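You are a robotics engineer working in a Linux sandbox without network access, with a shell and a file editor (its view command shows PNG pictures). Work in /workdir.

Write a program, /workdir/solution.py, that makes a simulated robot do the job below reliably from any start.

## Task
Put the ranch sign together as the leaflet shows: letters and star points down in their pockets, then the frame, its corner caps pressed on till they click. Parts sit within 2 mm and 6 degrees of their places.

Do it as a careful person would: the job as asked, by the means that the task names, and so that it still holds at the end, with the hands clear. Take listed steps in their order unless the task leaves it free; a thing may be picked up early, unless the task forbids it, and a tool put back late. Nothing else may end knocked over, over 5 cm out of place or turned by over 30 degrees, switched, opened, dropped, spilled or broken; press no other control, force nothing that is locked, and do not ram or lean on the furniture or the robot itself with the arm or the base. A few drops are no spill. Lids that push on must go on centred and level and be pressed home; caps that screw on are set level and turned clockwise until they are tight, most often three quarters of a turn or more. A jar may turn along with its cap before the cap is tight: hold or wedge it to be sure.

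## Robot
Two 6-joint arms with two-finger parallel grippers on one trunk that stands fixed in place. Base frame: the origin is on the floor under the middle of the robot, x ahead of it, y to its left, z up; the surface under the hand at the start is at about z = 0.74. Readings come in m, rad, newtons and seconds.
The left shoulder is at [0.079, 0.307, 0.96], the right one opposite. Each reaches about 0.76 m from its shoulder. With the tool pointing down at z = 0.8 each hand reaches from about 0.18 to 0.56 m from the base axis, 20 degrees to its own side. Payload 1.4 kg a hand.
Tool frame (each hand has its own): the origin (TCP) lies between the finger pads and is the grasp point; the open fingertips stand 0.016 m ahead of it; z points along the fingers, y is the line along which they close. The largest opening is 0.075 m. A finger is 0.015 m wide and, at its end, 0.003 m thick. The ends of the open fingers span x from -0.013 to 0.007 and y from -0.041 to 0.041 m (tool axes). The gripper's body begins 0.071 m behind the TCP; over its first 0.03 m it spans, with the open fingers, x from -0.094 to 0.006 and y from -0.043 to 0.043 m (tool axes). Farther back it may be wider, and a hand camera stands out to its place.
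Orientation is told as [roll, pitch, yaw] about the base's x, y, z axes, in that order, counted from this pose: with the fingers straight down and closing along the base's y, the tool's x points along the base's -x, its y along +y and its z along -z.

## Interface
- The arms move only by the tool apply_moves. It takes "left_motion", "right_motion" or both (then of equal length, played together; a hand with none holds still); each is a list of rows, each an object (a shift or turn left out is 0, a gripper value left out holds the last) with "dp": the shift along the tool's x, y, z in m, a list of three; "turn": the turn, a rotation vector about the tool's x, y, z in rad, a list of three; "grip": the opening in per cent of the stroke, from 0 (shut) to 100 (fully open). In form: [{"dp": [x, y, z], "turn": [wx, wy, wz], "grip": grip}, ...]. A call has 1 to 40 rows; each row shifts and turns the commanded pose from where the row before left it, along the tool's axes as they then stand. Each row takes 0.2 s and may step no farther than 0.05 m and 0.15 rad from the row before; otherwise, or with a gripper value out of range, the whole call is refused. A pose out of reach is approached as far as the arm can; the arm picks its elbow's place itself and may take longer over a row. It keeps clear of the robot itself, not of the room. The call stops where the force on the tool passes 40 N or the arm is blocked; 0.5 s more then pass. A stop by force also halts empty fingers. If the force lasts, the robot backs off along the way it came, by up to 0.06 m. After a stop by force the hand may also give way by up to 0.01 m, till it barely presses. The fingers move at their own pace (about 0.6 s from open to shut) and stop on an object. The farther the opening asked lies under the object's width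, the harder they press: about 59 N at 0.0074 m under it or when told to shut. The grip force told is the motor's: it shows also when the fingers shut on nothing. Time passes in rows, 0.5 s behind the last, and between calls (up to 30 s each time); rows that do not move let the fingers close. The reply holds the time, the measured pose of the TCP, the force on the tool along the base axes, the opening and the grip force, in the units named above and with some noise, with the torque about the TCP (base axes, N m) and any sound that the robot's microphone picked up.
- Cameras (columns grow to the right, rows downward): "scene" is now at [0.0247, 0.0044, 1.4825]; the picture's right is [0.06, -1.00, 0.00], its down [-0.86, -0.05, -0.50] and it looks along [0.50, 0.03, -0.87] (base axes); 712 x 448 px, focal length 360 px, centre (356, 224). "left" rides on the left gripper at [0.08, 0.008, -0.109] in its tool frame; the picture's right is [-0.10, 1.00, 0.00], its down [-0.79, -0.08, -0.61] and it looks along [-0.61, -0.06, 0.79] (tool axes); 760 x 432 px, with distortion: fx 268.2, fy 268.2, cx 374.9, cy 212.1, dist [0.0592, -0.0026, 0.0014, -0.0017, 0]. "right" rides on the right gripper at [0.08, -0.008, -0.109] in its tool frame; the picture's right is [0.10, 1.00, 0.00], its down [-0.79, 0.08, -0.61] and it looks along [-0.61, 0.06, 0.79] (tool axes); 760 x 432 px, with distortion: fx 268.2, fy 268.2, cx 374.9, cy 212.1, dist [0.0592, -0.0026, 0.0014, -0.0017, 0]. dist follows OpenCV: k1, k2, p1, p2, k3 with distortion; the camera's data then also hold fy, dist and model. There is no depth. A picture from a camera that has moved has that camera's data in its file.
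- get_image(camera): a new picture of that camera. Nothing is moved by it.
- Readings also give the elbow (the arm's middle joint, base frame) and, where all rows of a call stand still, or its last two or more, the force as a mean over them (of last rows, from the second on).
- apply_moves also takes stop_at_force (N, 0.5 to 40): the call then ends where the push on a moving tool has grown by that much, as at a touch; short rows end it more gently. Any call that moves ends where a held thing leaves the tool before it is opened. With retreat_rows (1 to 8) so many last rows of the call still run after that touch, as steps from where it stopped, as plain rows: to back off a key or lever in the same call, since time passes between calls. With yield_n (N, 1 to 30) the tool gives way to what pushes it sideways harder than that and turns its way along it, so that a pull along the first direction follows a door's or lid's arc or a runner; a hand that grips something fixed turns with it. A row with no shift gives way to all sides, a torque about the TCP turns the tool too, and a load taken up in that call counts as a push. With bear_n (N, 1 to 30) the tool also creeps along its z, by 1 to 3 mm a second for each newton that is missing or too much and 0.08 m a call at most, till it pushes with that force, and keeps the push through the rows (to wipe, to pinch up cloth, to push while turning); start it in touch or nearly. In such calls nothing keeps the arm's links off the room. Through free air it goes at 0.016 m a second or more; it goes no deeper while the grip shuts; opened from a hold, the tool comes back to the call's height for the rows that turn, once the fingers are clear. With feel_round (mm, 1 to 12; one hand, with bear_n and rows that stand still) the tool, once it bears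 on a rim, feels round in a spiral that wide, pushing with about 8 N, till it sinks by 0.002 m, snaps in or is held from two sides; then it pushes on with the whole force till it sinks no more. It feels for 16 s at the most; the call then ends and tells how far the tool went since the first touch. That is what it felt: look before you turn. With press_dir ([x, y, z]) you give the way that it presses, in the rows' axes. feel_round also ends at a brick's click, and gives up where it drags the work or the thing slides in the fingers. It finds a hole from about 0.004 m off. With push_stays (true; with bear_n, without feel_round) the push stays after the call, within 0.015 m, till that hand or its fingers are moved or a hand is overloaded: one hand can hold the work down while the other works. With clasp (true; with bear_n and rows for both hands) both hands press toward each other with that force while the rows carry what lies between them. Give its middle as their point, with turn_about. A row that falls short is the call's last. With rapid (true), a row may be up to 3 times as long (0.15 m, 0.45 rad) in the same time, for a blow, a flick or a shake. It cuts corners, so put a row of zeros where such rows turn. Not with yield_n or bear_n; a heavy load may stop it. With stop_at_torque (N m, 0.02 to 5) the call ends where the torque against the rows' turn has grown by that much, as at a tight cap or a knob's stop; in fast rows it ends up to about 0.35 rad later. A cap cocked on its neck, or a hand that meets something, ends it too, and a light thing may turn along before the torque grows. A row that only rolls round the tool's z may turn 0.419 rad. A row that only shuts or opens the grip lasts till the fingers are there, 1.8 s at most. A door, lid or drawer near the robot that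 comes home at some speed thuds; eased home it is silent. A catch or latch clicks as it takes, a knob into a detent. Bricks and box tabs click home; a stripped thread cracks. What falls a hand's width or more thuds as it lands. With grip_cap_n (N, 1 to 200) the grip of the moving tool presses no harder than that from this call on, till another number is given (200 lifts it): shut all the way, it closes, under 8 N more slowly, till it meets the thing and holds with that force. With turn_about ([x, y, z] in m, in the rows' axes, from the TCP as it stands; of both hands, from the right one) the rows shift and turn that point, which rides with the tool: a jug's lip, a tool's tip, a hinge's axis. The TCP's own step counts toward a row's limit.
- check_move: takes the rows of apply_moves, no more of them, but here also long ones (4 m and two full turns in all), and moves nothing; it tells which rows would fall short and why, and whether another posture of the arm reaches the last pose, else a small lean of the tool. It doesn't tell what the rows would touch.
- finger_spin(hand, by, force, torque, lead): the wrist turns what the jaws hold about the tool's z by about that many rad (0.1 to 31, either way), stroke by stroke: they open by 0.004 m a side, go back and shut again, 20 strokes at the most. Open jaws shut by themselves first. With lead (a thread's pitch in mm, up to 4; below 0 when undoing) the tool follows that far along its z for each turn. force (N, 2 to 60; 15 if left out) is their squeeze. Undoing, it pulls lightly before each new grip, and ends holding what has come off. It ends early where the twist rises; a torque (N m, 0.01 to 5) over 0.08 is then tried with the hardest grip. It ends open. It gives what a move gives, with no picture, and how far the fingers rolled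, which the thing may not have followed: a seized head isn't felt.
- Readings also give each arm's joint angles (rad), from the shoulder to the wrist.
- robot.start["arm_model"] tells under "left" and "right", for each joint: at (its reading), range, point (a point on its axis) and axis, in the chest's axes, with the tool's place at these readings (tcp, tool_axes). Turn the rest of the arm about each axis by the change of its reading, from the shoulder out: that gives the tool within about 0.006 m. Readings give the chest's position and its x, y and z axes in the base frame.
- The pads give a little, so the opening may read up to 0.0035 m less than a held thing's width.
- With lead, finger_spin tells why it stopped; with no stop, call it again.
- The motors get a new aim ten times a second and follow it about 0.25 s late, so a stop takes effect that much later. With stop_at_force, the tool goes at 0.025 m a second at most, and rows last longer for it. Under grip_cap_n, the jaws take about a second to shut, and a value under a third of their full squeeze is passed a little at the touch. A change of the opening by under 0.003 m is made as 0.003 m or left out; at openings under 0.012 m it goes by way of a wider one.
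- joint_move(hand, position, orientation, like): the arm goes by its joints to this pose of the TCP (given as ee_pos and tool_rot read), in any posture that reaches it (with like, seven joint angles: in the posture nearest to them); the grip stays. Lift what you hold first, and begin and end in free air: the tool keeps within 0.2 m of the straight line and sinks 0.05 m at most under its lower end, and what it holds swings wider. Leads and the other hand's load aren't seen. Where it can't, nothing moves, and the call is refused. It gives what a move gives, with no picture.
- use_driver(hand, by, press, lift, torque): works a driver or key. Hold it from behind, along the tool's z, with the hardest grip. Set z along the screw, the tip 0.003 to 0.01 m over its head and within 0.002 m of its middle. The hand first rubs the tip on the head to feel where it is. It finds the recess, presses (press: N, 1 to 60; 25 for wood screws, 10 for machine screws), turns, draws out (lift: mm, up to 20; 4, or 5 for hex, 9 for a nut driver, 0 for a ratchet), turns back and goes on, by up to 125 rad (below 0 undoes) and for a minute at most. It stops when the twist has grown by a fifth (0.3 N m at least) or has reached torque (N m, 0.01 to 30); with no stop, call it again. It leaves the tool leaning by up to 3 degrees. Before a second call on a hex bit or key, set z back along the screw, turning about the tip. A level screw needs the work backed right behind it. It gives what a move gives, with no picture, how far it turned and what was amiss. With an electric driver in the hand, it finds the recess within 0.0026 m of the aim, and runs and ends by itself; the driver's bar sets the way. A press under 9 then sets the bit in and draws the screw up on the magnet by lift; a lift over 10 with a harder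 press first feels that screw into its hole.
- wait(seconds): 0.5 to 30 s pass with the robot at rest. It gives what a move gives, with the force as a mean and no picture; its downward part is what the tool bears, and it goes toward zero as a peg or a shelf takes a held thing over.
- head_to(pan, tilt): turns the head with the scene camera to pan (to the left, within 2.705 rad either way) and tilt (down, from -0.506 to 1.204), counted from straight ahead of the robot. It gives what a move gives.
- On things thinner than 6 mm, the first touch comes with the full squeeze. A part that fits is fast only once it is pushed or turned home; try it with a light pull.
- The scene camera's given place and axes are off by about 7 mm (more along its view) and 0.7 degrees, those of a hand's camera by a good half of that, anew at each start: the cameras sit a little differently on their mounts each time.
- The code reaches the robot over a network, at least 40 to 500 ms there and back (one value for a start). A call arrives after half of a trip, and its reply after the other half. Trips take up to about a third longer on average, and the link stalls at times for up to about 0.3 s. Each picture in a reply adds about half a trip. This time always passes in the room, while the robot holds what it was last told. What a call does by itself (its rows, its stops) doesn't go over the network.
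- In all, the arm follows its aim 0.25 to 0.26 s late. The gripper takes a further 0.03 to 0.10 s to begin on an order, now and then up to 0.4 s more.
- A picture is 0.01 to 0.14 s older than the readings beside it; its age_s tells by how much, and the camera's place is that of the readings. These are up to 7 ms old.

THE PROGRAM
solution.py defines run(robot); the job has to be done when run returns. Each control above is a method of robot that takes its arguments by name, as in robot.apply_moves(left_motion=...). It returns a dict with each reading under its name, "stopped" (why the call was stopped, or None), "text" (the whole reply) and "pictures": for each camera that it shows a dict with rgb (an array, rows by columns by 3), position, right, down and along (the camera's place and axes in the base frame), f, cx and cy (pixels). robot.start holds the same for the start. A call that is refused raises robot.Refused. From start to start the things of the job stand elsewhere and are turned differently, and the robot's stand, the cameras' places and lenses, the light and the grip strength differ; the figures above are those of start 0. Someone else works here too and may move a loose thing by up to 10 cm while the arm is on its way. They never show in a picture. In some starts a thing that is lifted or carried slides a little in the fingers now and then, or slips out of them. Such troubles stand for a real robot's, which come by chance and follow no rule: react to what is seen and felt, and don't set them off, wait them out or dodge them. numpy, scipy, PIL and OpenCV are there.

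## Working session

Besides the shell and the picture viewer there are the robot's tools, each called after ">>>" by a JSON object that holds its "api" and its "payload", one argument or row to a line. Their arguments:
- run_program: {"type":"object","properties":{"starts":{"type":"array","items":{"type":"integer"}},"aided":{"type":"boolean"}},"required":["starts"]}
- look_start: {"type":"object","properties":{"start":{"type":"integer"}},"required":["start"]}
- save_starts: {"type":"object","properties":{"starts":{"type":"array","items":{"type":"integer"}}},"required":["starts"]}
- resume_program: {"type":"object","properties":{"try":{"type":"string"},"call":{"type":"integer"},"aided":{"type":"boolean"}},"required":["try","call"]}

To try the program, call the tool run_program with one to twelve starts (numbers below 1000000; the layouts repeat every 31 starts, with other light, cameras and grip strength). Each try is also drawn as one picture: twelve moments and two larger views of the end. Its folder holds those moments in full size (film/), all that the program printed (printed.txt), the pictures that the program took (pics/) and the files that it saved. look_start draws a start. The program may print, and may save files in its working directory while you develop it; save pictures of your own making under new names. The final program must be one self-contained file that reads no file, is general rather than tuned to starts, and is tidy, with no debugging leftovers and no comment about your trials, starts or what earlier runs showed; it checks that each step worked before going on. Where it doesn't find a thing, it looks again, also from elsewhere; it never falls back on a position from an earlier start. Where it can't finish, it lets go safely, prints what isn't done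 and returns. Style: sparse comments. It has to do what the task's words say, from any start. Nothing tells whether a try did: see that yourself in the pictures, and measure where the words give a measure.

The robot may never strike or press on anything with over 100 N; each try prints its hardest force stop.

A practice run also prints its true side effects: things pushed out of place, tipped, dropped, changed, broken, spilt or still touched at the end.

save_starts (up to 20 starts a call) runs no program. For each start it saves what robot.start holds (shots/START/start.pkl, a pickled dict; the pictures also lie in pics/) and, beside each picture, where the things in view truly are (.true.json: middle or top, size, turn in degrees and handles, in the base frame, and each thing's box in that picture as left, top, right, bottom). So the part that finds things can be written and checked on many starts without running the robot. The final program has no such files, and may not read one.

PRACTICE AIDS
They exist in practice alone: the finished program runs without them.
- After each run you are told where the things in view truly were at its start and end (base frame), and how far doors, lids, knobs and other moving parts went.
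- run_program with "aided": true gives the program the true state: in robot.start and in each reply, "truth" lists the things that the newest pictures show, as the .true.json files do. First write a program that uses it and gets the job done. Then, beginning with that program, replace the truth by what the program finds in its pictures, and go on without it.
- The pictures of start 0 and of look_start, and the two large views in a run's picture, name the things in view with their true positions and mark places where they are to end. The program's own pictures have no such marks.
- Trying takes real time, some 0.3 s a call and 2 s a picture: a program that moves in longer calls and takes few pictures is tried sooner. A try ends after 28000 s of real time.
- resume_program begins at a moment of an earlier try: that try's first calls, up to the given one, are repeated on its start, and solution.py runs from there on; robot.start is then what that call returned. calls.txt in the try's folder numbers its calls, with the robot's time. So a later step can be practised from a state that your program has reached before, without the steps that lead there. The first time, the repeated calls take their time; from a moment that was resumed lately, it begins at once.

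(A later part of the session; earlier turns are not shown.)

```bash
cd /workdir; cat src/h_plan.py
```

```text
# ---------------------------------------------------------------- grasps

PAD = np.array([(6.3, 15.5), (-4.5, 15.5), (-17.5, 1.6), (-52, -41), (6.3, -41)])
LEANS = (-30, -15, 0, 10, 20, 28, 35, 41, 46)
RISE, WITHDRAWAL = 0.045, 0.036


def hand_points():
    """Points on the hand (tool axes), and the way each goes as the jaws open."""
    points = []
    for z in (15.5, 12, 8, 4, 0, -6, -16, -30, -45, -60):
        back = np.interp(-z, -PAD[1:4, 1], PAD[1:4, 0])
        thick = np.interp(-z, (-15.5, 12, 54), (2.8, 7.4, 25))
        points += [(x, way * thick, z, way) for x in np.linspace(back, 6.3, 6 if z > -10 else 4) for way in (-1, 1)]
        points += [(x, 0, z, way) for x in (back, 6.3) for way in (-1, 1)]
    points += [(x, y, z, 0) for x in (-94, -45, 6) for y in (-50, 0, 50) for z in (-68, -120)]
    points += [(x, y, z, 0) for x in (66, 98) for y in (-24, 0, 24) for z in (-102, -130)]
    points += [(35, y, -125, 0) for y in (-15, 15)] + [(x, y, -185, 0) for x, y in circle(48, -44, 0, 6)]
    points = np.array(points, float)
    return points[:, :3] * MM, np.outer(points[:, 3], (0, 0.5, 0))


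HAND_POINTS, HAND_OPENS = hand_points()
CASINGS = np.array([((-94, -50, -120), (-52, -40, -68), (66, -24, -130)),
                    ((6, 50, -68), (6, 40, -41), (98, 24, -102))]) * MM
BULK = np.array([(x, way * y, z) for x, y, z in ((98, 24, -125), (6, 50, -125), (-94, 50, -125), (-44, 0, -230))
                 for way in (-1, 1)]) * MM


class Grasp:
    """A way to hold a part: the tool's pose in the part's frame, from figures in mm and degrees."""

    def __init__(self, x, y, heading, width, cost, tip, top, lean):
        self.lean, self.width, self.cost = lean * DEG, width * MM, cost + (lean / (45 if lean > 0 else 30)) ** 2
        ahead, _, up = apply(tool((0, 0, 0), 0, self.lean), np.insert(PAD, 1, 0, 1)).T
        low = up.min()
        cut = [ahead[k - 1] + (ahead[k] - ahead[k - 1]) * (h - up[k - 1]) / (up[k] - up[k - 1])
               for h in [low + 0.55 * (top - tip)] for k in range(len(up)) if (up[k] > h) != (up[k - 1] > h)]
        self.pinch = np.array([x, y, (tip + top) / 2]) * MM
        self.T = flat(x * MM, y * MM, tip * MM, heading * DEG) @ tool((-np.mean(cut) * MM, 0, -low * MM), 0, self.lean)

    def squeezed(self, seen):
        """The part's pose in the tool's frame once the pads have centred it and turned it square."""
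        ideal = inv(self.T)
        point, turn = apply(seen, self.pinch), to_vec(seen @ self.T)[4]
        point[1] = apply(ideal, self.pinch)[1]
        return pose(ry(turn) @ ideal[:3, :3], point) @ shift(*-self.pinch)


def grasp_table(pinches, tip, top, turns=(0, 180)):
    return [Grasp(x, y, heading + turn, width, cost, tip - 2.5 * (lean > 38), top, lean)
            for x, y, heading, width, cost in pinches for turn in turns for lean in LEANS]


UPRIGHTS = [(0, 0, 90, 40, 0), (14.5, 0, 0, 52, 0.6), (-14.5, 0, 0, 52, 0.6)]
GRASPS = {kind: grasp_table(pinches, 7.5, 18) for kind, pinches in zip(LETTER_KINDS, (
    [(-1, 10, 90, 38, 0.2), (-14.5, 0, 0, 52, 0.6)],
    [(-s * 1.9, -19.8, 90 + s * 15.1, 40.5, 0.3) for s in (-1, 1)],
    UPRIGHTS, [(0, 13, 90, 40, 0.4), (0, -13, 90, 40, 0.4), (0, 0, 0, 52, 0)], UPRIGHTS))}
GRASPS[STAR] = grasp_table([(-s * 1.35, -4, 90 + s * 17.4, 20.8, 0) for s in (-1, 1)], 8, 17.5)
GRASPS[SHORT] = grasp_table([(-65, 0, 0, 22, 0), (-40, 0, 0, 22, 0.5)], 5.5, 16, [0])
GRASPS[LONG] = grasp_table([(-110, 0, 0, 22, 0), (-85, 0, 0, 22, 0.5)], 5.5, 16, [0])
GRASPS[CAP] = grasp_table([(0, 0, 0, 19.8, 0)], 5.5, 12, [0])


def lie_grasps(lie):
    tip, width = lie.height / MM - 15 if lie.tall else 7, np.ptp(lie.outline[:, int(lie.endwise)]) / MM
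    return grasp_table([(*pinch, width, 0) for pinch in lie.pinches], tip, tip + 10, [0])


GRASPS.update({lie: lie_grasps(lie) for lie in TUMBLED})


def rolled(lie):
    """A tumbled part's pose when it is held past its balance, with its edge or the finger under it just down."""
    R, finger = ry(-(82 if lie.endwise else 62) * DEG), (lie.outline[:, 0].min() - 0.004, 0, 0.007)
    lowest = np.vstack([lie.shape.V] + [finger] * (not lie.endwise and not lie.tall)) @ R[2]
    return pose(R, (0.012 + 0.02 * lie.tall, 0, -lowest.min()))


class Entry:
    """A way into a pocket: tilted, one corner first, which then slides against its walls (mm and degrees).

    The part rises from that corner steeply in the direction across, and gently in the direction along.
    """

    def __init__(self, corner, across, along, steep=10, off=3.5):
        self.point, self.across, self.along = (np.array([*v, 0.0]) for v in (np.array(corner) * MM, across, along))
        slope = (steep * self.across + 4 * self.along) * DEG
        self.tilt, self.off = np.array([slope[1], -slope[0], 0]), off * MM
        self.hover, self.cost = self.pose(1, 1, 14, 1), 0
        self.stations = np.array([self.pose(1, 1, -1, 1), np.eye(4)])

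    def pose(self, across, along, height, tilt, yaw=0.0):
        """The part's pose in its place's frame; height is the corner's, above the board's face."""
        spot = self.point + self.off * (across * self.across + along * self.along) + (0, 0, (POCKET + height) * MM)
        return to_pose(np.r_[spot, tilt * self.tilt + (0, 0, yaw * DEG)]) @ shift(*-self.point)


class Threading:
    """A way onto a pin, for the hole whose mouth is at this point of the part (mm and degrees).

    The part comes down pitched, so that the pin's edge dips into the hole and stops it as it slides on.
    """

    def __init__(self, x, z, top, pitch, bank=0):
        self.point, self.top, self.pitch, self.bank = np.array([x, 0, z]) * MM, top * MM, pitch * DEG, bank * DEG
        self.depth, self.way = top - z if abs(bank) <= 5 else 5, np.sign(pitch)
        self.hover, self.cost = self.pose(-3.5, 0, 10, 1), abs(bank) / 4 + (abs(bank) > 5)
        self.stations = np.array([self.pose(0, 0, 0, 1), self.pose(0, 0, -self.depth, 0)])

    def pose(self, x, y, height, tilt, yaw=0.0):
        """The part's pose in its place's frame; height is the mouth's, above the pin's top."""
        spot = (self.point[0] + self.way * x * MM, y * MM, self.top + height * MM)
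        return pose(rz(yaw) @ ry(-tilt * self.pitch) @ rx(self.bank), spot) @ shift(*-self.point)


def corner_entries(x, y, signs=((-1, -1), (-1, 1), (1, -1), (1, 1))):
    return [Entry((a * x, b * y), (-a, 0), (0, -b)) for a, b in signs]


BANKS = (0, 3, -3, 5, -5, 9, -9, 13, -13, 17, -17)
ENTRIES = dict(zip(LETTER_KINDS, (
    corner_entries(20, 26, [(-1, -1), (-1, 1)]) + corner_entries(18, 19, [(1, 1)]),
    [Entry((a * x, -26 * b), (-0.966 * a, -0.26), (-0.26 * a * b, 0.966 * b))
     for a in (-1, 1) for x, b in ((21, 1), (7, -1))],
    corner_entries(20, 26, [(-1, -1), (1, 1)]), corner_entries(20, 18), corner_entries(20, 26))))
ENTRIES[STAR] = [Entry((0, -23.25), (0, 1), (0, 0), 12, 7)]
ENTRIES[SHORT] = [Threading(-103, 0, PIN_TOP, 8, bank) for bank in BANKS]
ENTRIES[LONG] = [Threading(-149, 8, PIN_TOP, 8, bank) for bank in BANKS]
ENTRIES[CAP] = [Threading(0, 0, PIN_TOP - 16, pitch) for pitch in (13, -13)]


# ---------------------------------------------------------------- routes

def room(blocks, T, opening):
    """The hand's clearance at each of these tool poses; what isn't a fingertip is held to a wider berth."""
    X = (HAND_POINTS + HAND_OPENS * np.reshape(opening, (-1, 1, 1))) @ T[:, :3, :3].transpose(0, 2, 1)
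    X = X + T[:, None, :3, 3]
    gap, low, high = X[..., 2] - TABLE_Z + 0.002, X.min(1) - 0.02, X.max(1) + 0.02
    bulky = np.full(len(T), np.inf)
    for block in blocks:
        near = ((low < (*block.corners.max(0), block.top)) & (high > (*block.corners.min(0), 0))).all(1)
        gap[near] = np.minimum(gap[near], block.gap(X[near]))
        if block.top < 0.85:
            peaks = ((np.insert(block.corners, 2, block.top, 1) - T[near, None, :3, 3]) @ T[near, :3, :3])[:, :, None]
            outside = np.maximum(CASINGS[0] - peaks, peaks - CASINGS[1]).max(-1).min((1, 2))
            bulky[near] = np.minimum(bulky[near], outside)
    return np.minimum((gap - 0.004 * (HAND_POINTS[:, 2] < -0.02)).min(1), bulky - 0.004)


def crowding(gap):
    return np.where(gap < -0.001, np.inf, 2 * np.maximum(1 - gap / 0.004, 0) ** 2)


def strain(arm, T, spare=0.007):
    """What it costs the arm to work at these tool poses; infinite where it can't."""
    behind = (T[..., 0, :3] @ BULK.T).min(-1) + T[..., 0, 3]
    cost = np.maximum((0.21 - behind) / 0.018, 0) ** 2
    for lift in (0, 0.03):
        q, slack = arm.body.rough(shift(z=lift) @ T)
        margin = np.minimum(q - JOINT_LOW, JOINT_HIGH - q).min(-1)
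        stretch = np.maximum(1 - slack / 0.04, 0) ** 2 + 5 * np.maximum(1 - slack / 0.02, 0) ** 2
        cramp = np.maximum(1 - margin / 0.25, 0) ** 2
        cost = cost + np.where((slack < spare) | (margin < 0.05), np.inf, stretch + cramp)
    return 0.75 * cost


def rim_of(kind):
    P = hull(kind.outline)
    return np.vstack([np.linspace(a, b, 2 + int(norm(b - a) / 0.012)) for a, b in zip(P, np.roll(P, 1, 0))])


class Move:
    """One carry of a part: to its place, by one of the entries, or (with no place) to a spot on the way."""

    def __init__(self, part, arm, grasp, start, skew, end, place=None, entries=()):
        self.part, self.arm, self.grasp, self.start, self.skew = part, arm, grasp, start, skew
        self.end, self.place, self.entries, self.hold = end, place, entries, skew @ grasp.T


class Planner:
    """Weighs all ways to bring a part to a place, directly or set down between for another grasp."""

    RELAY, YAWS = 1.5, 18

    def __init__(self, bench, arms, part, sour):
        self.bench, self.part, self.kind, self.blocks = bench, part, part.kind, bench.blocks(part)
        self.holds = [(arm, grasp) for arm in arms for grasp in GRASPS[part.kind]]
        self.arms, self.tools = arms, np.array([grasp.T for _, grasp in self.holds])
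        self.widths = np.array([grasp.width for _, grasp in self.holds])
        self.own = np.array([grasp.cost + sour[arm, grasp] for arm, grasp in self.holds])
        self.starts = list(product(twins(part.kind, part.T), self.skews()))
        poses = np.array([T @ skew for T, skew in self.starts])
        self.taking = np.minimum(self.costs(poses, 0.008), self.costs(poses, 0.004) + 3)
        self.taking += [8 * (tilt_of(skew) > 0) + 20 * tilt_of(skew) for _, skew in self.starts]
        if part.kind not in TUMBLED:
            self.ends = [(place, T) for place in bench.open_places(part.kind)
                         for T in twins(part.kind, bench.goal(part.kind, place))]
            self.entering = self.entry_costs()
            self.placing = self.entering.min((1, 2))

    def skews(self):
        """A far rail may be taken with the hand rolled about it; on a pin it follows the pads only a little."""
        angles = (0,) if self.kind not in RAILS else (0, 4, -4) if self.bench.pinned(self.part) else BANKS
        return [shift(z=0.011) @ pose(rx(angle * DEG)) @ shift(z=-0.011) for angle in angles]

    def costs(self, poses, spare=None):
        """The cost of each hold with the part at each pose; with spare, also of the room round the open hand."""
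        T = poses.reshape(-1, 4, 4) @ self.tools[:, None]
        cost = np.vstack([strain(arm, half) for arm, half in zip(self.arms, np.split(T, len(self.arms)))])
        if spare is not None:
            h, k = np.nonzero(np.isfinite(cost))
            cost[h, k] += crowding(room(self.blocks, T[h, k], self.widths[h] + spare))
        return cost.reshape(-1, *poses.shape[:-2])

    def entry_costs(self):
        entries, placed = ENTRIES[self.kind], self.bench.placed(self.kind)
        poses = np.array([[T @ entry.stations for entry in entries] for _, T in self.ends])
        cost = np.maximum(self.costs(poses[:, :, 0], 0), self.costs(poses[:, :, 1], 0.003))
        cost += np.array([entry.cost for entry in entries])
        cost += np.array([(grasp.lean / (32 * DEG)) ** 2 for _, grasp in self.holds])[:, None, None]
        if self.kind is STAR and placed:
            alone = [all((place + k) % 5 not in placed for k in (-1, 1)) for place, _ in self.ends]
            cost += 2.0 * np.array(alone)[:, None]
        return cost

    def spots(self):
        """Poses on bare table or board, and how unhandy each is."""
        B, cell = self.bench.board, 0.002
        free = np.zeros((500, 700), np.uint8)

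        def cells(X):
            return np.round(outline_at(X, inv(B)) / cell + (350, 250)).astype(np.int32)

        def paint(corners, value):
            cv2.fillConvexPoly(free, cells(corners), value)

        for outline, value in ((TABLE, 1), (box(0.179, 0.133), 0), (box(0.160, 0.114), 1)):
            paint(outline_at(outline, B), value)
        for kind in LETTER_KINDS + [STAR]:
            for T in kind.places:
                paint(hull(outline_at(kind.outline, B @ T)), 0)
        for block in self.blocks[2:]:
            paint(block.corners, 0)
        paint(box(0.21, 1), 0)
        free = cv2.distanceTransform(free, cv2.DIST_L2, 3) * cell
        grid = np.mgrid[-380:381:40, -180:141:40].reshape(2, -1).T * MM
        middles = [xy for xy in outline_at(grid, B) if free[tuple(cells(xy)[::-1])] > 0.025]
        turns = np.array([pose(rz(yaw_of(B) + 2 * np.pi * k / self.YAWS)) for k in range(self.YAWS)])
        poses = np.array([shift(*xy, self.bench.floor(xy)) @ turns for xy in middles])
        at = cells(rim_of(self.kind) @ poses[..., :2, :2].swapaxes(-1, -2) + poses[..., None, :2, 3])
        gap = free[at[..., 1].clip(0, 499), at[..., 0].clip(0, 699)].min(-1)
        away = np.linalg.norm(poses[..., :2, 3] - B[:2, 3], axis=-1)
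        murky = (self.kind.whole is CAP) & (poses[..., 2, 3] > TABLE_Z)
        return poses, np.where(gap < 0.012, np.inf, 2 * np.maximum(1 - gap / 0.028, 0) ** 2 + 2 * away + 3 * murky)

    def refuge(self, first, attitude=np.eye(4)):
        """The best hold, given a first cost for each, and the pose to let the part go in with it; or None."""
        poses, unhandy = self.spots()
        far = np.min([np.linalg.norm(poses[..., :2, 3] - arm.body.shoulder[:2], axis=-1) for arm in self.arms], 0)
        poses = poses @ attitude
        clear = poses.copy()
        clear[..., :2, 3] += WITHDRAWAL * poses[..., :2, 2]
        cost = np.maximum(self.costs(poses), self.costs(clear)) + first[:, None, None]
        cost += unhandy + 30 * np.maximum(np.abs(far - 0.38) - 0.06, 0)
        order = np.argsort(cost, None)[:np.isfinite(cost).sum()]
        for k in range(0, min(len(order), 6000), 300):
            h, spot, yaw = np.unravel_index(order[k:k + 300], cost.shape)
            gaps = [room(self.blocks, T[spot, yaw] @ self.tools[h], self.widths[h] + 0.008) for T in (poses, clear)]
            total = cost[h, spot, yaw] + crowding(np.minimum(*gaps))
            if np.isfinite(total.min()):
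                return h[total.argmin()], poses[spot, yaw][total.argmin()]

    def relay(self):
        """The cheapest start of a route by way of one or two spots: (cost, hold, spot's pose)."""
        poses, unhandy = self.spots()
        cost = self.costs(poses) + unhandy / 2
        checked = np.zeros(cost.shape, bool)
        copies = round(2 * np.pi / self.kind.period) if self.kind.period else self.YAWS
        first = self.own + self.taking.min(1) + self.RELAY

        def onward(rest):
            best = (cost + (self.own + rest)[:, None, None]).min(0)
            return np.tile(best.reshape(len(poses), copies, -1).min(1), copies)

        for _ in range(30):
            twice = (cost + onward(self.placing)).min((1, 2)) + 2 * self.RELAY
            total = cost + onward(np.minimum(self.placing, twice)) + first[:, None, None]
            h, spot, yaw = np.unravel_index(total.argmin(), total.shape)
            if checked[h, spot, yaw] or not np.isfinite(total[h, spot, yaw]):
                break
            hs, yaws = np.nonzero(np.isfinite(cost[:, spot]))
            gaps = room(self.blocks, poses[spot, yaws] @ self.tools[hs], self.widths[hs] + 0.008)
            cost[hs, spot, yaws] += crowding(gaps)
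            checked[:, spot] = True
        return total[h, spot, yaw] if checked[h, spot, yaw] else np.inf, h, poses[spot, yaw]

    def move(self, hold, *end):
        return Move(self.part, *self.holds[hold], *self.starts[self.taking[hold].argmin()], *end)

    def by_higher_end(self):
        """A move with no entry, which holds a pinned rail by the end that isn't down; or None."""
        self.taking += [np.inf if T[2, 0] > 0.01 else 0 for T, _ in self.starts]
        cost = self.own + self.taking.min(1)
        move = self.move(cost.argmin(), None)
        move.place, move.end = self.bench.pinned(Part(self.kind, move.start))
        return move if np.isfinite(cost.min()) else None

    def best(self):
        self.total = 0  #DEV
        if self.kind in TUMBLED:
            way = self.refuge(self.own + self.taking.min(1), rolled(self.kind))
            return way and self.move(*way)
        if not np.isfinite(self.taking.min() + self.placing.min()):
            return None
        direct = self.own + self.taking.min(1) + self.placing
        h = direct.argmin()
        self.total = direct[h]  #DEV
        if direct[h] > (self.own + self.taking.min(1)).min() + (self.own + self.placing).min() + self.RELAY + 0.3:
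            cost, hold, spot = self.relay()
            if cost < direct[h]:
                self.total = cost  #DEV
                return self.move(hold, spot)
        if not np.isfinite(direct[h]):
            return None
        k = self.entering[h].min(1).argmin()
        costs = self.entering[h, k]
        entries = [ENTRIES[self.kind][e] for e in np.argsort(costs) if costs[e] < costs.min() + 0.6]
        place, end = self.ends[k]
        return self.move(h, end, place, entries)


def hidden(blocks, arm, T, point):
    """Whether something tall stands between the hand's camera and a point."""
    X = np.linspace((T @ arm.body.lens)[:3, 3], point, 16)
    return any(block.gap(X).min() < 0.004 for block in blocks if block.top > CEILING)


class Drag:
    """A stroke that draws a part along, with the back of a shut fingertip laid over its far edge.

    A flat finger meets a ridge first; the part then rocks till that edge bears.
    """

    WEDGE = 9.4 * DEG

    def __init__(self, part, arm, heading, length, lean, side, beyond):
        self.part, self.arm, self.out, self.stroke = part, arm, rz(heading)[:, 0], shift(*-length * rz(heading)[:, 0])
        kind, slope = part.kind, np.tan(np.pi / 2 - lean - self.WEDGE)
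        ridges = np.linspace(*kind.shape.V[kind.shape.edges[:, :2].T], 17).reshape(-1, 3)
        ahead, aside, up = ((ridges - kind.hub) @ part.T[:3, :3].T @ rz(heading)).T
        k = np.argmax(up + slope * ahead - 0.08 * np.abs(aside))
        edge = np.argmax(up + max(slope, 0.7) * ahead - 0.08 * np.abs(aside) - (np.abs(aside - aside[k]) > 0.004))
        tip = max(ahead[edge] - ahead[k] + beyond, 0.0035) * (self.out - (0, 0, slope))
        self.touch, self.point = ridges[k], np.array([-1.4, 2.8 * side, 15.5]) * MM
        self.hand = tool(tip, heading + side * np.pi / 2, 0, -side * lean) @ shift(*-self.point)
        bearing = ridges[edge] - np.outer((0.4, 0.5, 0.6, 0.75), up[edge] * self.out @ part.T[:3, :3])
        tips = (Block(kind.outline, 0).beside(bearing) > 0).sum()
        self.cost = (lean / (35 * DEG)) ** 2 + (aside[k] / 0.008) ** 2 + 2 * tips + 600 * (0.006 - beyond)

    @property
    def start(self):
        return shift(*apply(self.part.T, self.touch)) @ self.hand


def best_drag(bench, arms, part):
    """The stroke that best brings a part within reach and into the open, or None."""
    blocks, ways, middle = bench.blocks(part), [], part.T[:3, 3]
    rim, table = np.insert(rim_of(part.kind), 2, 0.002, 1), Block(outline_at(TABLE, bench.board), 0)
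    for heading, length in product(np.arange(0, 360, 10) * DEG, (0.05, 0.028)):
        path = np.array([shift(*-s * rz(heading)[:, 0]) for s in np.linspace(0, length, 5)])
        X = np.array([apply(T @ part.T, rim) for T in path])
        gaps = np.min([block.gap(X).min(1) for block in blocks if block.top > middle[2]], 0)
        if gaps.min() < min(gaps[0], 0.002) - MM or table.beside(X[-1]).max() > -0.01:
            continue
        if len({bench.floor(apply(T, middle)) for T in path}) > 1:
            continue
        for arm in arms:
            way = (middle - arm.body.shoulder)[:2]
            if way @ rz(heading)[:2, 0] < norm(way) - max(2 * (0.78 - norm(way)), 0.1):
                continue
            far = norm((apply(path[-1], middle) - arm.body.shoulder)[:2])
            cost = 3 * max(1 - gaps[-1] / 0.025, 0) ** 2 + 100 * max(far - 0.5, 0) + 20 * (0.05 - length)
            for lean, side, beyond in product((30, 40, 47, 52, 56, 60, 63, 66), (-1, 1), (6, 3.5, -15)):
                drag = Drag(part, arm, heading, length, lean * DEG, side, beyond * MM)
                effort = strain(arm, path @ drag.start, 0.001).max()
                if np.isfinite(effort):
                    ways.append((cost + effort + drag.cost + crowding(room(blocks, path @ drag.start, 0).min())
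                                 + 2 * hidden(blocks, arm, drag.start, middle), drag))
    cost, drag = min(ways, key=lambda way: way[0], default=(np.inf, None))
    return drag if np.isfinite(cost) else None


def best_press(bench, arms, part):
    """An arm and a way to set its shut fingertips on a rail's higher end, or None."""
    x, blocks, ways = np.sign(part.T[2, 0]) * (part.kind.radius / MM - 40), bench.blocks(part), []
    for arm, heading, lean in product(arms, range(0, 360, 30), (0, 10, 20, 30, 40)):
        press = Grasp(x, 0, heading, 0, 0, 16, 17, lean)
        T = part.T @ press.T
        ways.append((press.cost + strain(arm, T) + crowding(room(blocks, T[None], 0)[0]), arm, press))
    cost, *way = min(ways, key=lambda way: way[0])
    return way if np.isfinite(cost) else None


def viewpoint(bench, arms, busy, point, used=()):
    """An arm and a tool pose from which its camera looks aslant at a point, not from the sides used before."""
    ways, blocks = [], bench.blocks()
    for arm, turn, lean, back in product(arms, (0, 0.8, -0.8), (0, 20, 35, 45, 55), (0.075, 0.125)):
        way = point - arm.body.shoulder
        T = tool(point, np.arctan2(way[1], way[0]) + turn, lean * DEG) @ shift(0.02, 0, -back)
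        cost = strain(arm, T) + crowding(room(blocks, T[None], STROKE)[0] - 0.01) + 4 * hidden(blocks, arm, T, point)
        cost += abs(turn) + abs(lean - 20) / 30 + 25 * back + 3 * (arm is not busy)
        ways.append((cost + 4 * any(norm(to_vec(inv(T) @ U)[3:]) < 0.6 for U in used), arm, T))
    cost, arm, T = min(ways, key=lambda way: way[0])
    if not np.isfinite(cost):
        raise Trouble("no hand gets a view of the part")
    return arm, T
```

```bash
cd /workdir; cat src/f_bench.py | sed -n 20,305p; sed -n 120,160p dev/devblock.py; cd dev; time python t172.py
```

```text
def twins(kind, T):
    """The poses in which the part looks the same."""
    return np.array([T @ pose(rz(a)) for a in np.arange(0, 2 * np.pi - 1e-6, kind.period or 10 * DEG)])


def holes(rail):
    return np.outer((-1, 1), (rail.outline[:, 0].max() - 0.011, 0, 0))


def outline_at(outline, T):
    return outline @ T[:2, :2].T + T[:2, 3]


class Block:
    """A convex obstacle with upright sides, under a level top and perhaps a slope (normal, offset)."""

    def __init__(self, corners, top, slope=None, give=0.0):
        P = self.corners = hull(np.array(corners, float))
        n = (np.roll(P, -1, 0) - P)[:, ::-1] * (1, -1)
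        self.normals = n / np.linalg.norm(n, axis=1, keepdims=True)
        self.offsets, self.top, self.slope = (self.normals * P).sum(1) - give, top, slope

    def beside(self, X):
        return (X[..., :2] @ self.normals.T - self.offsets).max(-1)

    def gap(self, X):
        gap = np.maximum(self.beside(X), X[..., 2] - self.top)
        return gap if self.slope is None else np.maximum(gap, X @ self.slope[0] - self.slope[1])


def level(T, z=None):
    return flat(T[0, 3], T[1, 3], T[2, 3] if z is None else z, yaw_of(T))


class Bench:
    """The board and the parts, in a frame that the board defines and that is close to the base frame."""

    def __init__(self, board):
        self.board, self.parts, self.others, self.leaflet, self.ruled_out = board, [], [], None, []

    def goal(self, kind, place):
        return self.board @ kind.places[place]

    def placed(self, kind):
        return {p.place: p for p in self.parts if p.kind is kind and p.place is not None}

    def loose(self, kinds=KINDS):
        return [p for p in self.parts if p.kind.whole in kinds and p.place is None]

    def open_places(self, kind):
        return [k for k in range(len(kind.places)) if k not in self.placed(kind)]

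    def lacking(self, kinds):
        return [kind for kind in kinds for _ in self.open_places(kind)]

    def pinned(self, part, slack=0.0):
        """For a rail that hangs on a pin, close to an open place: that place and the rail's pose in it."""
        for place in self.open_places(part.kind) if part.kind in RAILS else ():
            for T in twins(part.kind, self.goal(part.kind, place)):
                off = np.linalg.norm((apply(part.T, holes(part.kind)) - apply(T, holes(part.kind)))[:, :2], axis=1)
                if off.min() < 0.007 + slack and off.max() < 0.018 + slack:
                    return place, T

    def floor(self, xy):
        u, v = np.abs(apply(inv(self.board), (xy[0], xy[1], 0))[:2])
        tops = [p.T[2, 3] + p.kind.height for p in self.parts if p.place is not None and p.kind in RAILS
                and (np.abs(apply(inv(p.T), (xy[0], xy[1], 0))[:2]) < p.kind.outline.max(0)).all()]
        return max(tops + [FACE_Z if u < 0.160 and v < 0.114 else TABLE_Z])

    def blocks(self, without=None):
        B = self.board
        blocks = [Block(outline_at(box(179, 133) * MM, B), FACE_Z - 0.008),
                  Block(outline_at(box(160, 114) * MM, B), FACE_Z - 0.001),
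                  Block(box(0.165, 0.43), 0.895),
                  Block(outline_at(box(0.1, 1) + (0.76, 0), B), 2.0)]
        blocks += [Block(outline_at(circle(4, x, y, 8) * MM, B), FACE_Z + PIN_TOP * MM) for x, y in PINS]
        for p in self.parts:
            height = p.kind.height + 0.004 if p.kind.tall else min(p.kind.height, 0.018)
            if p is not without:
                blocks.append(Block(outline_at(p.kind.outline, p.T), p.T[2, 3] + height, None, 0.002 * (p.place is not None)))
        return blocks + self.others + [self.leaflet] * bool(self.leaflet)

    def scenery(self, camera, without=None):
        """Shapes in painting order as (shape, pose in the camera's frame, part); True stands for the board."""
        eye, back = camera[:3, 3], inv(camera)
        rank = {SHORT: 1, LONG: 2, CAP: 4}
        rows = [(-1, 0, BOARD, self.board, True)]
        rows += [(4 * (p.T[2, 3] > FACE_Z + 0.003) if p.place is None else rank.get(p.kind, 0),
                  -norm(p.T[:3, 3] - eye), p.shape, p.T, p) for p in self.parts if p is not without]
        for x, y in PINS:
            foot = 16 if int(y < 0) in self.placed(LONG) else 8 if int(x < 0) in self.placed(SHORT) else 0
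            rows.append((3, 0, PIN[foot], self.board @ shift(x * MM, y * MM), True))
        return [(shape, back @ T, owner) for _, _, shape, T, owner in sorted(rows, key=lambda r: r[:2])]


class Sight:
    """A picture of a hand's camera, with all that is expected in it."""

    def __init__(self, bench, arm):
        self.bench, self.arm, self.body = bench, arm, arm.body
        self.view = arm.picture()
        self.hand = [gripper_shape(outlines, arm.sign, arm.width) for outlines in (FINGERS, PALM)]
        keep_sight(self)  #DEV

    def expected(self, camera):
        arm, hand = self.arm, inv(self.body.mount())
        rows = self.bench.scenery(camera, arm.held) + [(self.hand[0], hand, arm)]
        if arm.held:
            rows.append((arm.held.shape, hand @ arm.grasp, arm.held))
        return [r for r in rows + [(self.hand[1], hand, arm)]
                if r[2] is arm or self.view.inside(self.view.project(apply(r[1], r[0].V)), -150).any()]

    def fit(self, owners, frame, cov, reaches, gap=2.0, camera=None):
        rows = self.expected(self.body.camera() if camera is None else camera)
        moving = [k for k, r in enumerate(rows) if any(r[2] is o for o in owners)]
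        if not moving:
            return Fit(frame)
        return self.view.fit([r[:2] for r in rows], moving, frame, cov, reaches, gap)

    def own_hand(self):
        """Learns where the lens sits from the gripper's outline."""
        body, hand = self.body, inv(self.body.mount())
        fit = self.view.fit([(shape, hand) for shape in self.hand], [0, 1], np.eye(4),
                            spread(2.5, 2.5, 4, 0.3, 0.3, 0.3), (24, 10, 3, 2))
        if fit.share > 0.5:
            seen = body.mount()
            noise = fit.cov + np.diag(spread(0.2, 0.2, 0.4, 0.06, 0.06, 0.06) ** 2)
            body.learn(lambda z: inv(body.mount(z)) @ seen, fit.T, noise)
        return fit.share > 0.5

    def board(self, tries=2):
        """Finds the board and learns from it where the arm is."""
        body, board = self.body, self.bench.board

        def seen(z):
            return inv(body.camera(z)) @ board

        cov = 2 * body.doubt(seen) + np.diag(spread(0.5, 0.5, 0.5, 0.1, 0.1, 0.1) ** 2)
        root, rng, best = np.linalg.cholesky(cov), np.random.default_rng(1), Fit(None)
        owners = [True] + [p for p in self.bench.parts if p.place is not None]
        unsure = np.sqrt(np.trace(cov[:3, :3])) > 0.008
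        for k in range(tries):
            frame = seen(body.z) @ to_pose(0.6 * (k > 0) * root @ rng.standard_normal(6))
            reaches = (40, 20, 8, 3, 2) if unsure else (20, 8, 3, 2) if k else (8, 3, 2)
            fit = self.fit(owners, frame, cov * (1 + 3 * (k > 0)), reaches, 4.0, board @ inv(frame))
            if fit.share > best.share and fit.count > 80:
                best = fit
            if best.share > 0.55:
                break
        before = body.hand(body.q)  #DEV
        found = best.share > 0.42 or best.share > 0.33 and best.count > 450
        if found:
            body.learn(seen, best.T, 2 * best.cov)
        note('b%.2f/%d' % (best.share, best.count), *(('d%.1f' % (1e3 * norm((body.hand(body.q) - before)[:3, 3])),) if best.count else ()), end=' ')  #DEV
        return found

    def lying(self, part):
        """Finds the marked part, and learns where it lies."""
        body = self.body

        def seen(z):
            return inv(body.camera(z)) @ body.marked(z)

        frame, fits = seen(body.z), []
        cov = 2 * body.doubt(seen) + np.diag(spread(0.7, 0.7, 0.7, 0.3, 0.3, 0.5 * bool(part.kind.period) + 0.01) ** 2)
        loose = 2 * np.sqrt(cov[:2, :2].trace() / 2 + cov[5, 5] * part.kind.radius ** 2 / 4)
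        reach = int(np.clip(loose * self.view.f / max(frame[2, 3], 0.1), 8, 36))
        for k in (0, -1, 1, -2, 2) if part.kind in RAILS else (0,):
            slide = shift(k * np.sqrt(cov[0, 0]))
            part.T = body.marked() @ slide
            fits.append(self.fit([part], frame @ slide, cov, (reach, 8, 3, 2)[int(reach < 12):]))
        fit, part.T = max(fits, key=lambda fit: fit.merit), body.marked()
        found = fit.merit > 0.47 if part.kind in RAILS else fit.share > 0.4
        if found:
            ray = inv(frame)[:3, 3]
            noise = 2 * fit.cov + np.diag(spread(0.3, 0.3, 0.3, 2, 2, 0.5) ** 2)
            noise[:3, :3] += np.outer(ray, ray) * 0.025 ** 2
            body.learn(seen, fit.T, noise)
        note('p%.2f/%d' % (fit.share, fit.count), mmdeg(inv(part.T) @ body.marked())[[0, 1, 5]], end=' ')  #DEV
        part.T = body.marked()
        return found

    def bore(self, T):
        """For a cap at T: 1 if its dark bore shows, -1 if it ought to but doesn't, 0 if it faces away."""
        if T[:3, 2] @ T[:3, 3] < 0.3 * norm(T[:3, 3]):
            return 0
        rings = apply(T, np.insert([circle(2), circle(7.2)], 2, 0, 2) * MM)
        inner, outer = self.view.read(self.view.project(rings), self.view.rgb).sum(-1)
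        return 1 if np.percentile(inner, 30) < 0.4 * np.percentile(outer, 30) else -1

    def hanging(self, part):
        """For a rail close to an open place: how well it shows with one end on its pin, and in what pose."""
        camera, start, near, found = self.body.camera(), part.T, self.bench.pinned(part, 0.04), [(0, None)]
        for hole, pitch in product(holes(part.kind), (0, 3, 6)) if near else ():
            pivot = near[1] @ pose(ry(np.sign(hole[0]) * pitch * DEG), hole)
            part.T = pivot @ shift(*-hole)
            fit = self.fit([part], inv(camera) @ pivot, spread(0.5, 0.5, 2, 1, 1.5, 1.5), (20, 8, 3, 2))
            found.append((fit.merit, camera @ fit.T @ shift(*-hole)))
        part.T = start
        return max(found, key=lambda row: row[0])

    def recognise(self, part):
        """Tries each way that the part may lie or lean, and takes on the one that shows best."""
        camera, whole, floor = self.body.camera(), part.kind.whole, self.bench.floor(part.T[:2, 3])
        merit, hung = self.hanging(part)
        rail, upright, start = whole in RAILS, part.kind is whole, level(part.T, floor)
        step, turn = (np.pi, 2) if rail else (30 * DEG, 12)

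        def attempt(kind, T, lift, tilt):
            part.kind, part.T = kind, T
            tilts = np.roll((tilt, tilt / (1 + 3 * rail)), int(kind is not whole))
            sigma = spread(5, 5, lift, *tilts, turn if kind.period else 0.01)
            fit = self.fit([part], inv(camera) @ T, sigma, (20, 8, 3, 2))
            score = fit.merit + (0.04 if kind is whole else -0.06) if rail else fit.share * fit.count / (fit.count + 15)
            if whole is CAP and kind is not CAP:
                score += 0.2 * self.bore(fit.T @ kind.upright)
            return score, kind, camera @ fit.T

        lies = [whole] + [kind for kind in TUMBLED if kind.whole is whole]
        tries = [attempt(kind, start @ pose(rz(yaw + np.pi / 2 * (rail and (kind is whole) != upright))), 2, 1.5)
                 for kind in lies for yaw in np.arange(0, kind.period or 1e-6, step)]
        tries.sort(key=lambda row: -row[0])
        score, kind, T = tries[0]
        T = level(T, floor)
        note('r', [(round(s, 2), ([whole] + TUMBLED).index(k)) for s, k, _ in tries[:4]], end=' ')  #DEV
        if score < 0.66 or rail and kind is not whole:
            leaning = max((attempt(k, shift(z=up) @ U, 5, 12) for _, k, U in tries[:4] if k is whole or not rail
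                           for up in (0, 0.008)), key=lambda row: row[0])
            note('lean %.2f' % leaning[0], round(tilt_of(leaning[2]) / DEG), end=' ')  #DEV
            if leaning[0] > score + 0.08 * (kind is whole or not rail):
                score, kind, T = leaning
        if merit: note('hung %.2f' % merit, end=' ')  #DEV
        if merit > max(score - (0.3 if part.sure else 0.1), 0.42):
            score, kind, T = merit, whole, hung
        part.kind, part.T = kind, T
        return score > 0.42

    def in_hand(self):
        """Finds the held part between the pads, where it was taken or where it has slid to."""
        arm, mount = self.arm, self.body.mount()

        def attempt(slide, turn, sigma, *reaches):
            arm.grasp = pose(ry(turn * DEG), slide * np.cross((0, 1, 0), arm.taken[:3, 2])) @ arm.taken
            return self.fit([arm.held], inv(mount) @ arm.grasp, carried(sigma, arm.grasp), (*reaches, 8, 3, 2))

        def moved(fit):
            return norm(to_vec(mount @ fit.T @ inv(arm.taken)) / spread(4, 4, 4, 8, 8, 8))

        def lead(other):
            likely = arm.held.kind in RAILS and moved(other) < moved(fit) + 0.5
            return other.merit - fit.merit - (0.02 if likely else 0.08)

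        fit = attempt(0, 0, spread(1.5, 0.5, 1.5, 0.7, 2, 1))
        note('h%.2f' % fit.share, end='')  #DEV
        if fit.count and fit.share < 0.7:
            others = [attempt(0, turn, spread(5, 1, 5, 2, 8, 3), 24) for turn in (-12, 0, 12)]
            others += [attempt(slide * MM, 0, spread(4, 0.5, 1.5, 0.7, 2, 1), 16) for slide in (-12, -5, 5, 12)]
            other = max(others, key=lead)
            note('|%.2f' % other.share, end='')  #DEV
            if lead(other) > 0 and other.share > 0.3:
                fit = other
                note(' SLID', mmdeg(mount @ fit.T @ inv(arm.taken)), end=' ')  #DEV
                arm.taken = mount @ fit.T
        note('', mmdeg(mount @ fit.T @ inv(arm.taken)), end=' ')  #DEV
        arm.grasp = mount @ fit.T if fit.share > 0.25 else arm.taken

    def rise(self, part):
        """How far the part's highest corner stands above its place, and the pose in which it shows."""
        kind, camera, home, place = part.kind, self.body.camera(), part.T, part.place

        def height(fit):
            return apply(inv(home) @ camera @ fit.T, np.insert(kind.outline, 2, 0, 1))[:, 2].max()

        tilts = np.minimum(0.003 / np.abs(kind.outline).max(0)[::-1], 0.07)
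        fit = self.fit([part], inv(camera) @ home, np.r_[0.0004, 0.0004, 0.003, tilts, 0.0004 / kind.radius], (8, 3, 2))
        bar = fit.merit + 0.1
        for up, pitch in ((8, 0), (17, 0), (8, 3), (8, -3)) if kind in RAILS else ():
            part.T, part.place = home @ pose(ry(pitch * DEG), (0, 0, up * MM)), None
            perched = self.fit([part], inv(camera) @ part.T, spread(5, 3, 3, 2, 1, 1.5), (20, 8, 3, 2))
            if perched.merit > bar and height(perched) > 0.006 and tilt_of(camera @ perched.T) < 0.12:
                fit, bar = perched, perched.merit
        part.T, part.place = home, place
        note('s%.2f/%d rise %.1f' % (fit.share, fit.count, height(fit) * 1e3), end=' ')  #DEV
        return (height(fit), camera @ fit.T) if fit.share > (0.35 if kind in RAILS else 0.52) else (np.inf, home)
                if part.doubted: return job.examine(part)
                kind, T, how = part.kind, part.T, steps.pop(0)
                if how == 'd':
                    if not kind.tall: continue
                    up = kind.upright[:3, :3]
                    fake = tumbled(kind.whole, -up[2], (0, 0, 1), apply(inv(kind.upright), np.array([*kind.pinches[0][:2], 20]) * MM) / MM)
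                    part.T = T @ kind.upright @ inv(fake.upright)
                else:
                    if kind is not kind.whole: continue
                    fake = tumbled(kind, (0, 0, -1), *SIDES[how], 2 * np.pi, (0, 180))
                    part.T = T @ inv(fake.upright)
                part.kind = fake; TUMBLED.append(fake); fakes.append(fake); GRASPS[fake] = lie_grasps(fake)
                move = Planner(job.bench, job.arms, part, job.sour).best()
                if move:
                    job.carry(move); note('SPILLED', how); part.kind = kind.whole; part.T = level(part.T, TABLE_Z); return
                note('CANT SPILL', kind.name, how)
                part.kind, part.T = kind, T
            if _CFG.get('nofix'): raise KeyError('spilt')
            advance1(job, kinds)
        Job.advance = spilling
        Job.lies_as_thought = lambda job, move: move.part.kind in fakes or thought1(job, move)
        examine1 = Job.examine
        def examine(job, part):
            keep = list(TUMBLED); TUMBLED[:] = [k for k in keep if k not in fakes]
            try: examine1(job, part)
            finally: TUMBLED[:] = keep
        Job.examine = examine
    if _CFG.get('assume'):
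        look0 = Job.look
        def assuming(job):
            first = job.bench is None
            look0(job)
            if first:
                b, done = job.bench, [k for kinds in STAGES[:_CFG['stages'][0]] for k in kinds]
                b.parts = []
                for k in done:
                    for n in range(len(k.places)):
                        p = Part(k, b.goal(k, n)); p.place, p.sure = n, True; b.parts.append(p)
                for n in _CFG.get('longs', ()):
                    p = Part(LONG, b.goal(LONG, n)); p.place, p.sure = n, True; b.parts.append(p)
                look0(job)
3.4655046463012695
[array([0.8463, 0.506 ]), array([ 0.8213, -0.4728]), array([ 0.4373, -0.2364]), array([ 0.4718, -0.3508]), array([0.2515, 0.6406])]
[('R', -9, 0.96, array([ 0.522, -0.185]), 135), ('N', -7, 0.93, array([ 0.357, -0.296]), 0), ('A', -8, 0.92, array([ 0.577, -0.338]), -83)]
[('A', 18, 0.68, array([0.372, 0.456])), ('A', 18, 0.67, array([0.389, 0.459])), ('R', 12, 0.67, array([0.432, 0.266])), ('R', 13, 0.67, array([0.448, 0.266])), ('A', 18, 0.67, array([0.347, 0.378])), ('R', 12, 0.67, array([0.448, 0.268])), ('R', 13, 0.66, array([0.343, 0.375])), ('R', 13, 0.65, array([0.434, 0.266])), ('R', 12, 0.65, array([0.326, 0.256])), ('N', 19, 0.65, array([0.448, 0.266])), ('A', 18, 0.65, array([0.331, 0.378])), ('R', 13, 0.65, array([0.322, 0.254])), ('A', 18, 0.65, array([0.612, 0.504])), ('A', 18, 0.65, array([0.386, 0.378])), ('R', 13, 0.65, array([0.479, 0.33 ])), ('A', 18, 0.65, array([0.326, 0.258])), ('R', 13, 0.64, array([0.386, 0.454])), ('N', 19, 0.64, array([0.432, 0.266])), ('R', 13, 0.64, array([0.392, 0.375])), ('C', 23, 0.64, array([0.452, 0.266])), ('A', 18, 0.64, array([0.298, 0.254])), ('R', 13, 0.64, array([0.605, 0.499])), ('R', 13, 0.64, array([0.366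, 0.375])), ('A', 18, 0.64, array([0.44, 0.27])), ('A', 17, 0.64, array([0.801, 0.37 ])), ('R', 13, 0.63, array([0.591, 0.497])), ('N', 19, 0.63, array([0.326, 0.254])), ('R', 12, 0.63, array([0.479, 0.33 ])), ('A', 17, 0.63, array([0.788, 0.465])), ('C', 23, 0.63, array([0.438, 0.266])), ('A', 17, 0.62, array([0.385, 0.119])), ('R', 12, 0.62, array([0.463, 0.33 ])), ('R', 13, 0.62, array([0.465, 0.328])), ('C', 23, 0.62, array([0.324, 0.254])), ('A', 18, 0.62, array([0.486, 0.334])), ('A', 17, 0.62, array([0.79 , 0.439])), ('R', 13, 0.62, array([0.353, 0.32 ])), ('R', 12, 0.62, array([0.343, 0.375])), ('N', 19, 0.62, array([0.479, 0.33 ])), ('A', 18, 0.62, array([0.355, 0.326]))]
R [inf inf inf inf inf inf inf inf inf inf inf inf inf inf inf inf inf inf inf inf 0.2 0.  0.  0.  0.  0.  2.4 0.5 0.8 inf inf inf inf inf inf inf] False
R [inf inf inf inf inf inf inf inf inf inf inf inf inf inf inf inf 3.  2.5 0.6 0.5 inf inf inf inf inf inf inf inf inf 1.1 0.6 0.3 0.1 0.  0.6 2.4] True
N [inf inf inf inf inf inf inf inf inf inf inf inf inf inf inf inf inf inf inf inf inf inf inf inf inf inf inf inf 0.  0.  0.  0.1 1.1 inf inf inf] True
N [inf inf inf inf inf inf inf inf inf inf inf inf inf inf inf inf inf inf inf 2.4 0.  0.  0.  0.  0.4 inf inf inf inf inf inf inf inf inf inf inf] False
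A [inf inf inf inf inf inf inf inf inf inf inf inf inf inf inf inf inf inf 0.2 0.2 0.3 0.8 inf inf inf inf inf inf inf inf 0.7 0.3 0.2 0.1 0.1 inf] True
A [inf inf inf inf inf inf inf inf inf inf inf inf inf inf inf inf inf inf inf inf inf 2.3 0.4 0.2 0.1 0.1 0.5 0.1 0.2 0.4 2.5 inf inf inf inf inf] False
real	0m14.540s
user	0m13.856s
sys	0m0.189s
```

```bash
cd /workdir; sed -n 1,20p src/f_bench.py; cat dev/ed.py; tail -30 runs/066_start250/calls.txt; tail -c 1500 runs/066_start250/out.txt; grep -n "def fit" -A70 src/d_view.py | head -130
```

```text
# ---------------------------------------------------------------- what lies where


class Part:
    """A part is sure once a hand has seen or set it close by, and doubted while it may have tumbled."""

    def __init__(self, kind, T):
        self.kind, self.T, self.shown, self.place = kind, T, T, None
        self.sure, self.doubted = False, False

    @property
    def shape(self):
        return self.kind.shape if self.place is None else self.kind.sunk


def alike(a, b):
    return a.kind.whole is b.kind.whole and norm((a.T - b.T)[:2, 3]) < 0.015

def path(p): return p if p.startswith('/') else '/workdir/src/'+p+('' if p.endswith('.py') else '.py')
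def sub(p,*pairs):
    p=path(p); s=open(p).read()
    for a,b in pairs:
        if s.count(a)!=1: print('!!! MISS',p,s.count(a),a[:90]); continue
        s=s.replace(a,b)
    open(p,'w').write(s)
def cut(p,a,b,new):
    p=path(p); s=open(p).read(); i=s.index(a); j=s.index(b,i+1) if b else len(s)
    open(p,'w').write(s[:i]+new+s[j:])
15 26.3 s apply_moves
16 27.8 s apply_moves
17 28.0 s get_image
18 29.3 s apply_moves
19 31.1 s apply_moves
20 32.0 s apply_moves
21 39.5 s apply_moves
22 39.7 s get_image
23 42.2 s apply_moves
24 46.3 s apply_moves
25 48.2 s apply_moves
26 52.3 s apply_moves
27 53.4 s head_to
28 53.6 s get_image
29 58.2 s apply_moves
30 58.4 s get_image
31 60.2 s apply_moves
32 61.7 s apply_moves
33 61.9 s get_image
34 63.2 s apply_moves
35 65.5 s apply_moves
36 66.9 s apply_moves
37 73.6 s apply_moves
38 73.8 s get_image
39 76.3 s apply_moves
40 80.2 s apply_moves
41 82.1 s apply_moves
42 87.4 s apply_moves
43 88.5 s head_to
44 88.7 s get_image
nds)
    ~~~~~~~~^^^^^^^^^^^^
  File "solution.py", line 2420, in limited
    advance(job, kinds)
    ~~~~~~~^^^^^^^^^^^^
  File "solution.py", line 2503, in advance
    advance1(job, kinds)
    ~~~~~~~~^^^^^^^^^^^^
  File "solution.py", line 2420, in limited
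    advance(job, kinds)
    ~~~~~~~^^^^^^^^^^^^
  File "solution.py", line 2503, in advance
    advance1(job, kinds)
    ~~~~~~~~^^^^^^^^^^^^
  File "solution.py", line 2420, in limited
    advance(job, kinds)
    ~~~~~~~^^^^^^^^^^^^
  File "solution.py", line 2503, in advance
    advance1(job, kinds)
    ~~~~~~~~^^^^^^^^^^^^
  File "solution.py", line 2420, in limited
    advance(job, kinds)
    ~~~~~~~^^^^^^^^^^^^
  File "solution.py", line 2503, in advance
    advance1(job, kinds)
    ~~~~~~~~^^^^^^^^^^^^
  File "solution.py", line 2420, in limited
    advance(job, kinds)
    ~~~~~~~^^^^^^^^^^^^
  File "solution.py", line 2503, in advance
    advance1(job, kinds)
    ~~~~~~~~^^^^^^^^^^^^
  File "solution.py", line 2420, in limited
    advance(job, kinds)
    ~~~~~~~^^^^^^^^^^^^
  File "solution.py", line 2503, in advance
    advance1(job, kinds)
    ~~~~~~~~^^^^^^^^^^^^
  File "solution.py", line 2420, in limited
    advance(job, kinds)
    ~~~~~~~^^^^^^^^^^^^
  File "solution.py", line 2503, in advance
    advance1(job, kinds)
    ~~~~~~~~^^^^^^^^^^^^
  File "solution.py", line 2420, in limited
    advance(job, kinds)
    ~~~~~~~^^^^^^^^^^^^
RecursionError: maximum recursion depth exceeded

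real 123 cpu 9 clock 88.5
181:    def fit(self, items, moving, frame, sigma, reaches=(6, 3, 2), gap=4.0):
182-        """Moves the items numbered in moving, which ride on frame, onto their edges in the picture."""
183-        items, total, rng, frame = list(items), np.zeros(6), np.random.default_rng(0), tidy(frame)
184-        info = np.diag(1 / sigma ** 2) if sigma.ndim == 1 else np.linalg.inv(sigma)
185-        root, start, result = np.linalg.cholesky(np.linalg.inv(info)), frame, Fit(frame)
186-        for turn, reach in enumerate(reaches):
187-            found = self.measure(items, moving, reach, gap * (1 + (reach > 8)), 1 if turn and reach <= 3 else 0.3)
188-            if found is None:
189-                return Fit(frame)
190-            X, n, score, strength = found
191-            J, step = self.slopes(X, n, frame), np.zeros(6)
192-            if reach > 4:
193-                step = self.search(J, score, reach, root * (1 if turn == 0 else 0.4), rng)
194-            for width in (2.0, 1.2, 0.8, 0.6):
195-                off, quality, contrast = self.peaks(score, strength, J @ step, 1.5 * width)
196-                miss = off - J @ step
197-                w = quality ** 2 / (0.16 + (4 / np.maximum(contrast, 1)) ** 2) / (1 + (miss / width) ** 2) ** 2 / 2
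198-                H = J.T * w @ J + info
199-                step = np.linalg.solve(H, J.T * w @ off - info @ total)
200-            move = frame @ to_pose(step) @ inv(frame)
201-            frame = tidy(move @ frame)
202-            total = to_vec(inv(start) @ frame)
203-            for k in moving:
204-                items[k] = (items[k][0], move @ items[k][1])
205-            good = (quality > 0.45) & (np.abs(off - J @ step) < 0.8)
206-            sway = (J @ np.linalg.inv(J.T @ J + info) * J).sum(1)
207-            merit = (good.mean() + sway @ good / sway.sum()) / 2 * good.sum() / (good.sum() + 40)
208-            result = Fit(frame, np.linalg.inv(H), float(good.mean()), int(good.sum()), merit)
209-        return result
210-
211-    @staticmethod
212-    def search(J, score, reach, root, rng):
213-        rows, best, size = np.arange(len(J))[:, None], np.zeros((6, 1)), 1.0
214-        back = np.linalg.inv(root)
215-        weight = np.sqrt((J @ np.linalg.inv(J.T @ J + back.T @ back) * J).sum(1))
216-        weight /= weight.sum() + 1e-12
217-        scale = min(1.0, 0.6 * reach / np.median(np.linalg.norm(J @ root, axis=1)))
218-        for blur, count in ((reach / 5, 1500), (reach / 8, 600), (reach / 14, 400), (0.6, 300)):
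219-            field = gaussian_filter1d(maximum_filter1d(score ** 2, 1 + 2 * int(blur), 1), 2 * max(blur, 0.6), 1)
220-            field = np.pad(field, ((0, 0), (1, 1)))
221-            tries = np.c_[best, best[:, rng.integers(best.shape[1], size=count)]
222-                          + scale * size * root @ rng.standard_normal((6, count))]
223-            k = np.round(2 * (J @ tries + reach) + 1).astype(int).clip(0, field.shape[1] - 1)
224-            value = weight @ field[rows, k] - 0.003 * ((back @ tries) ** 2).sum(0)
225-            best, size = tries[:, np.argsort(-value)[:8]], size * 0.45
226-        return best[:, 0]
```

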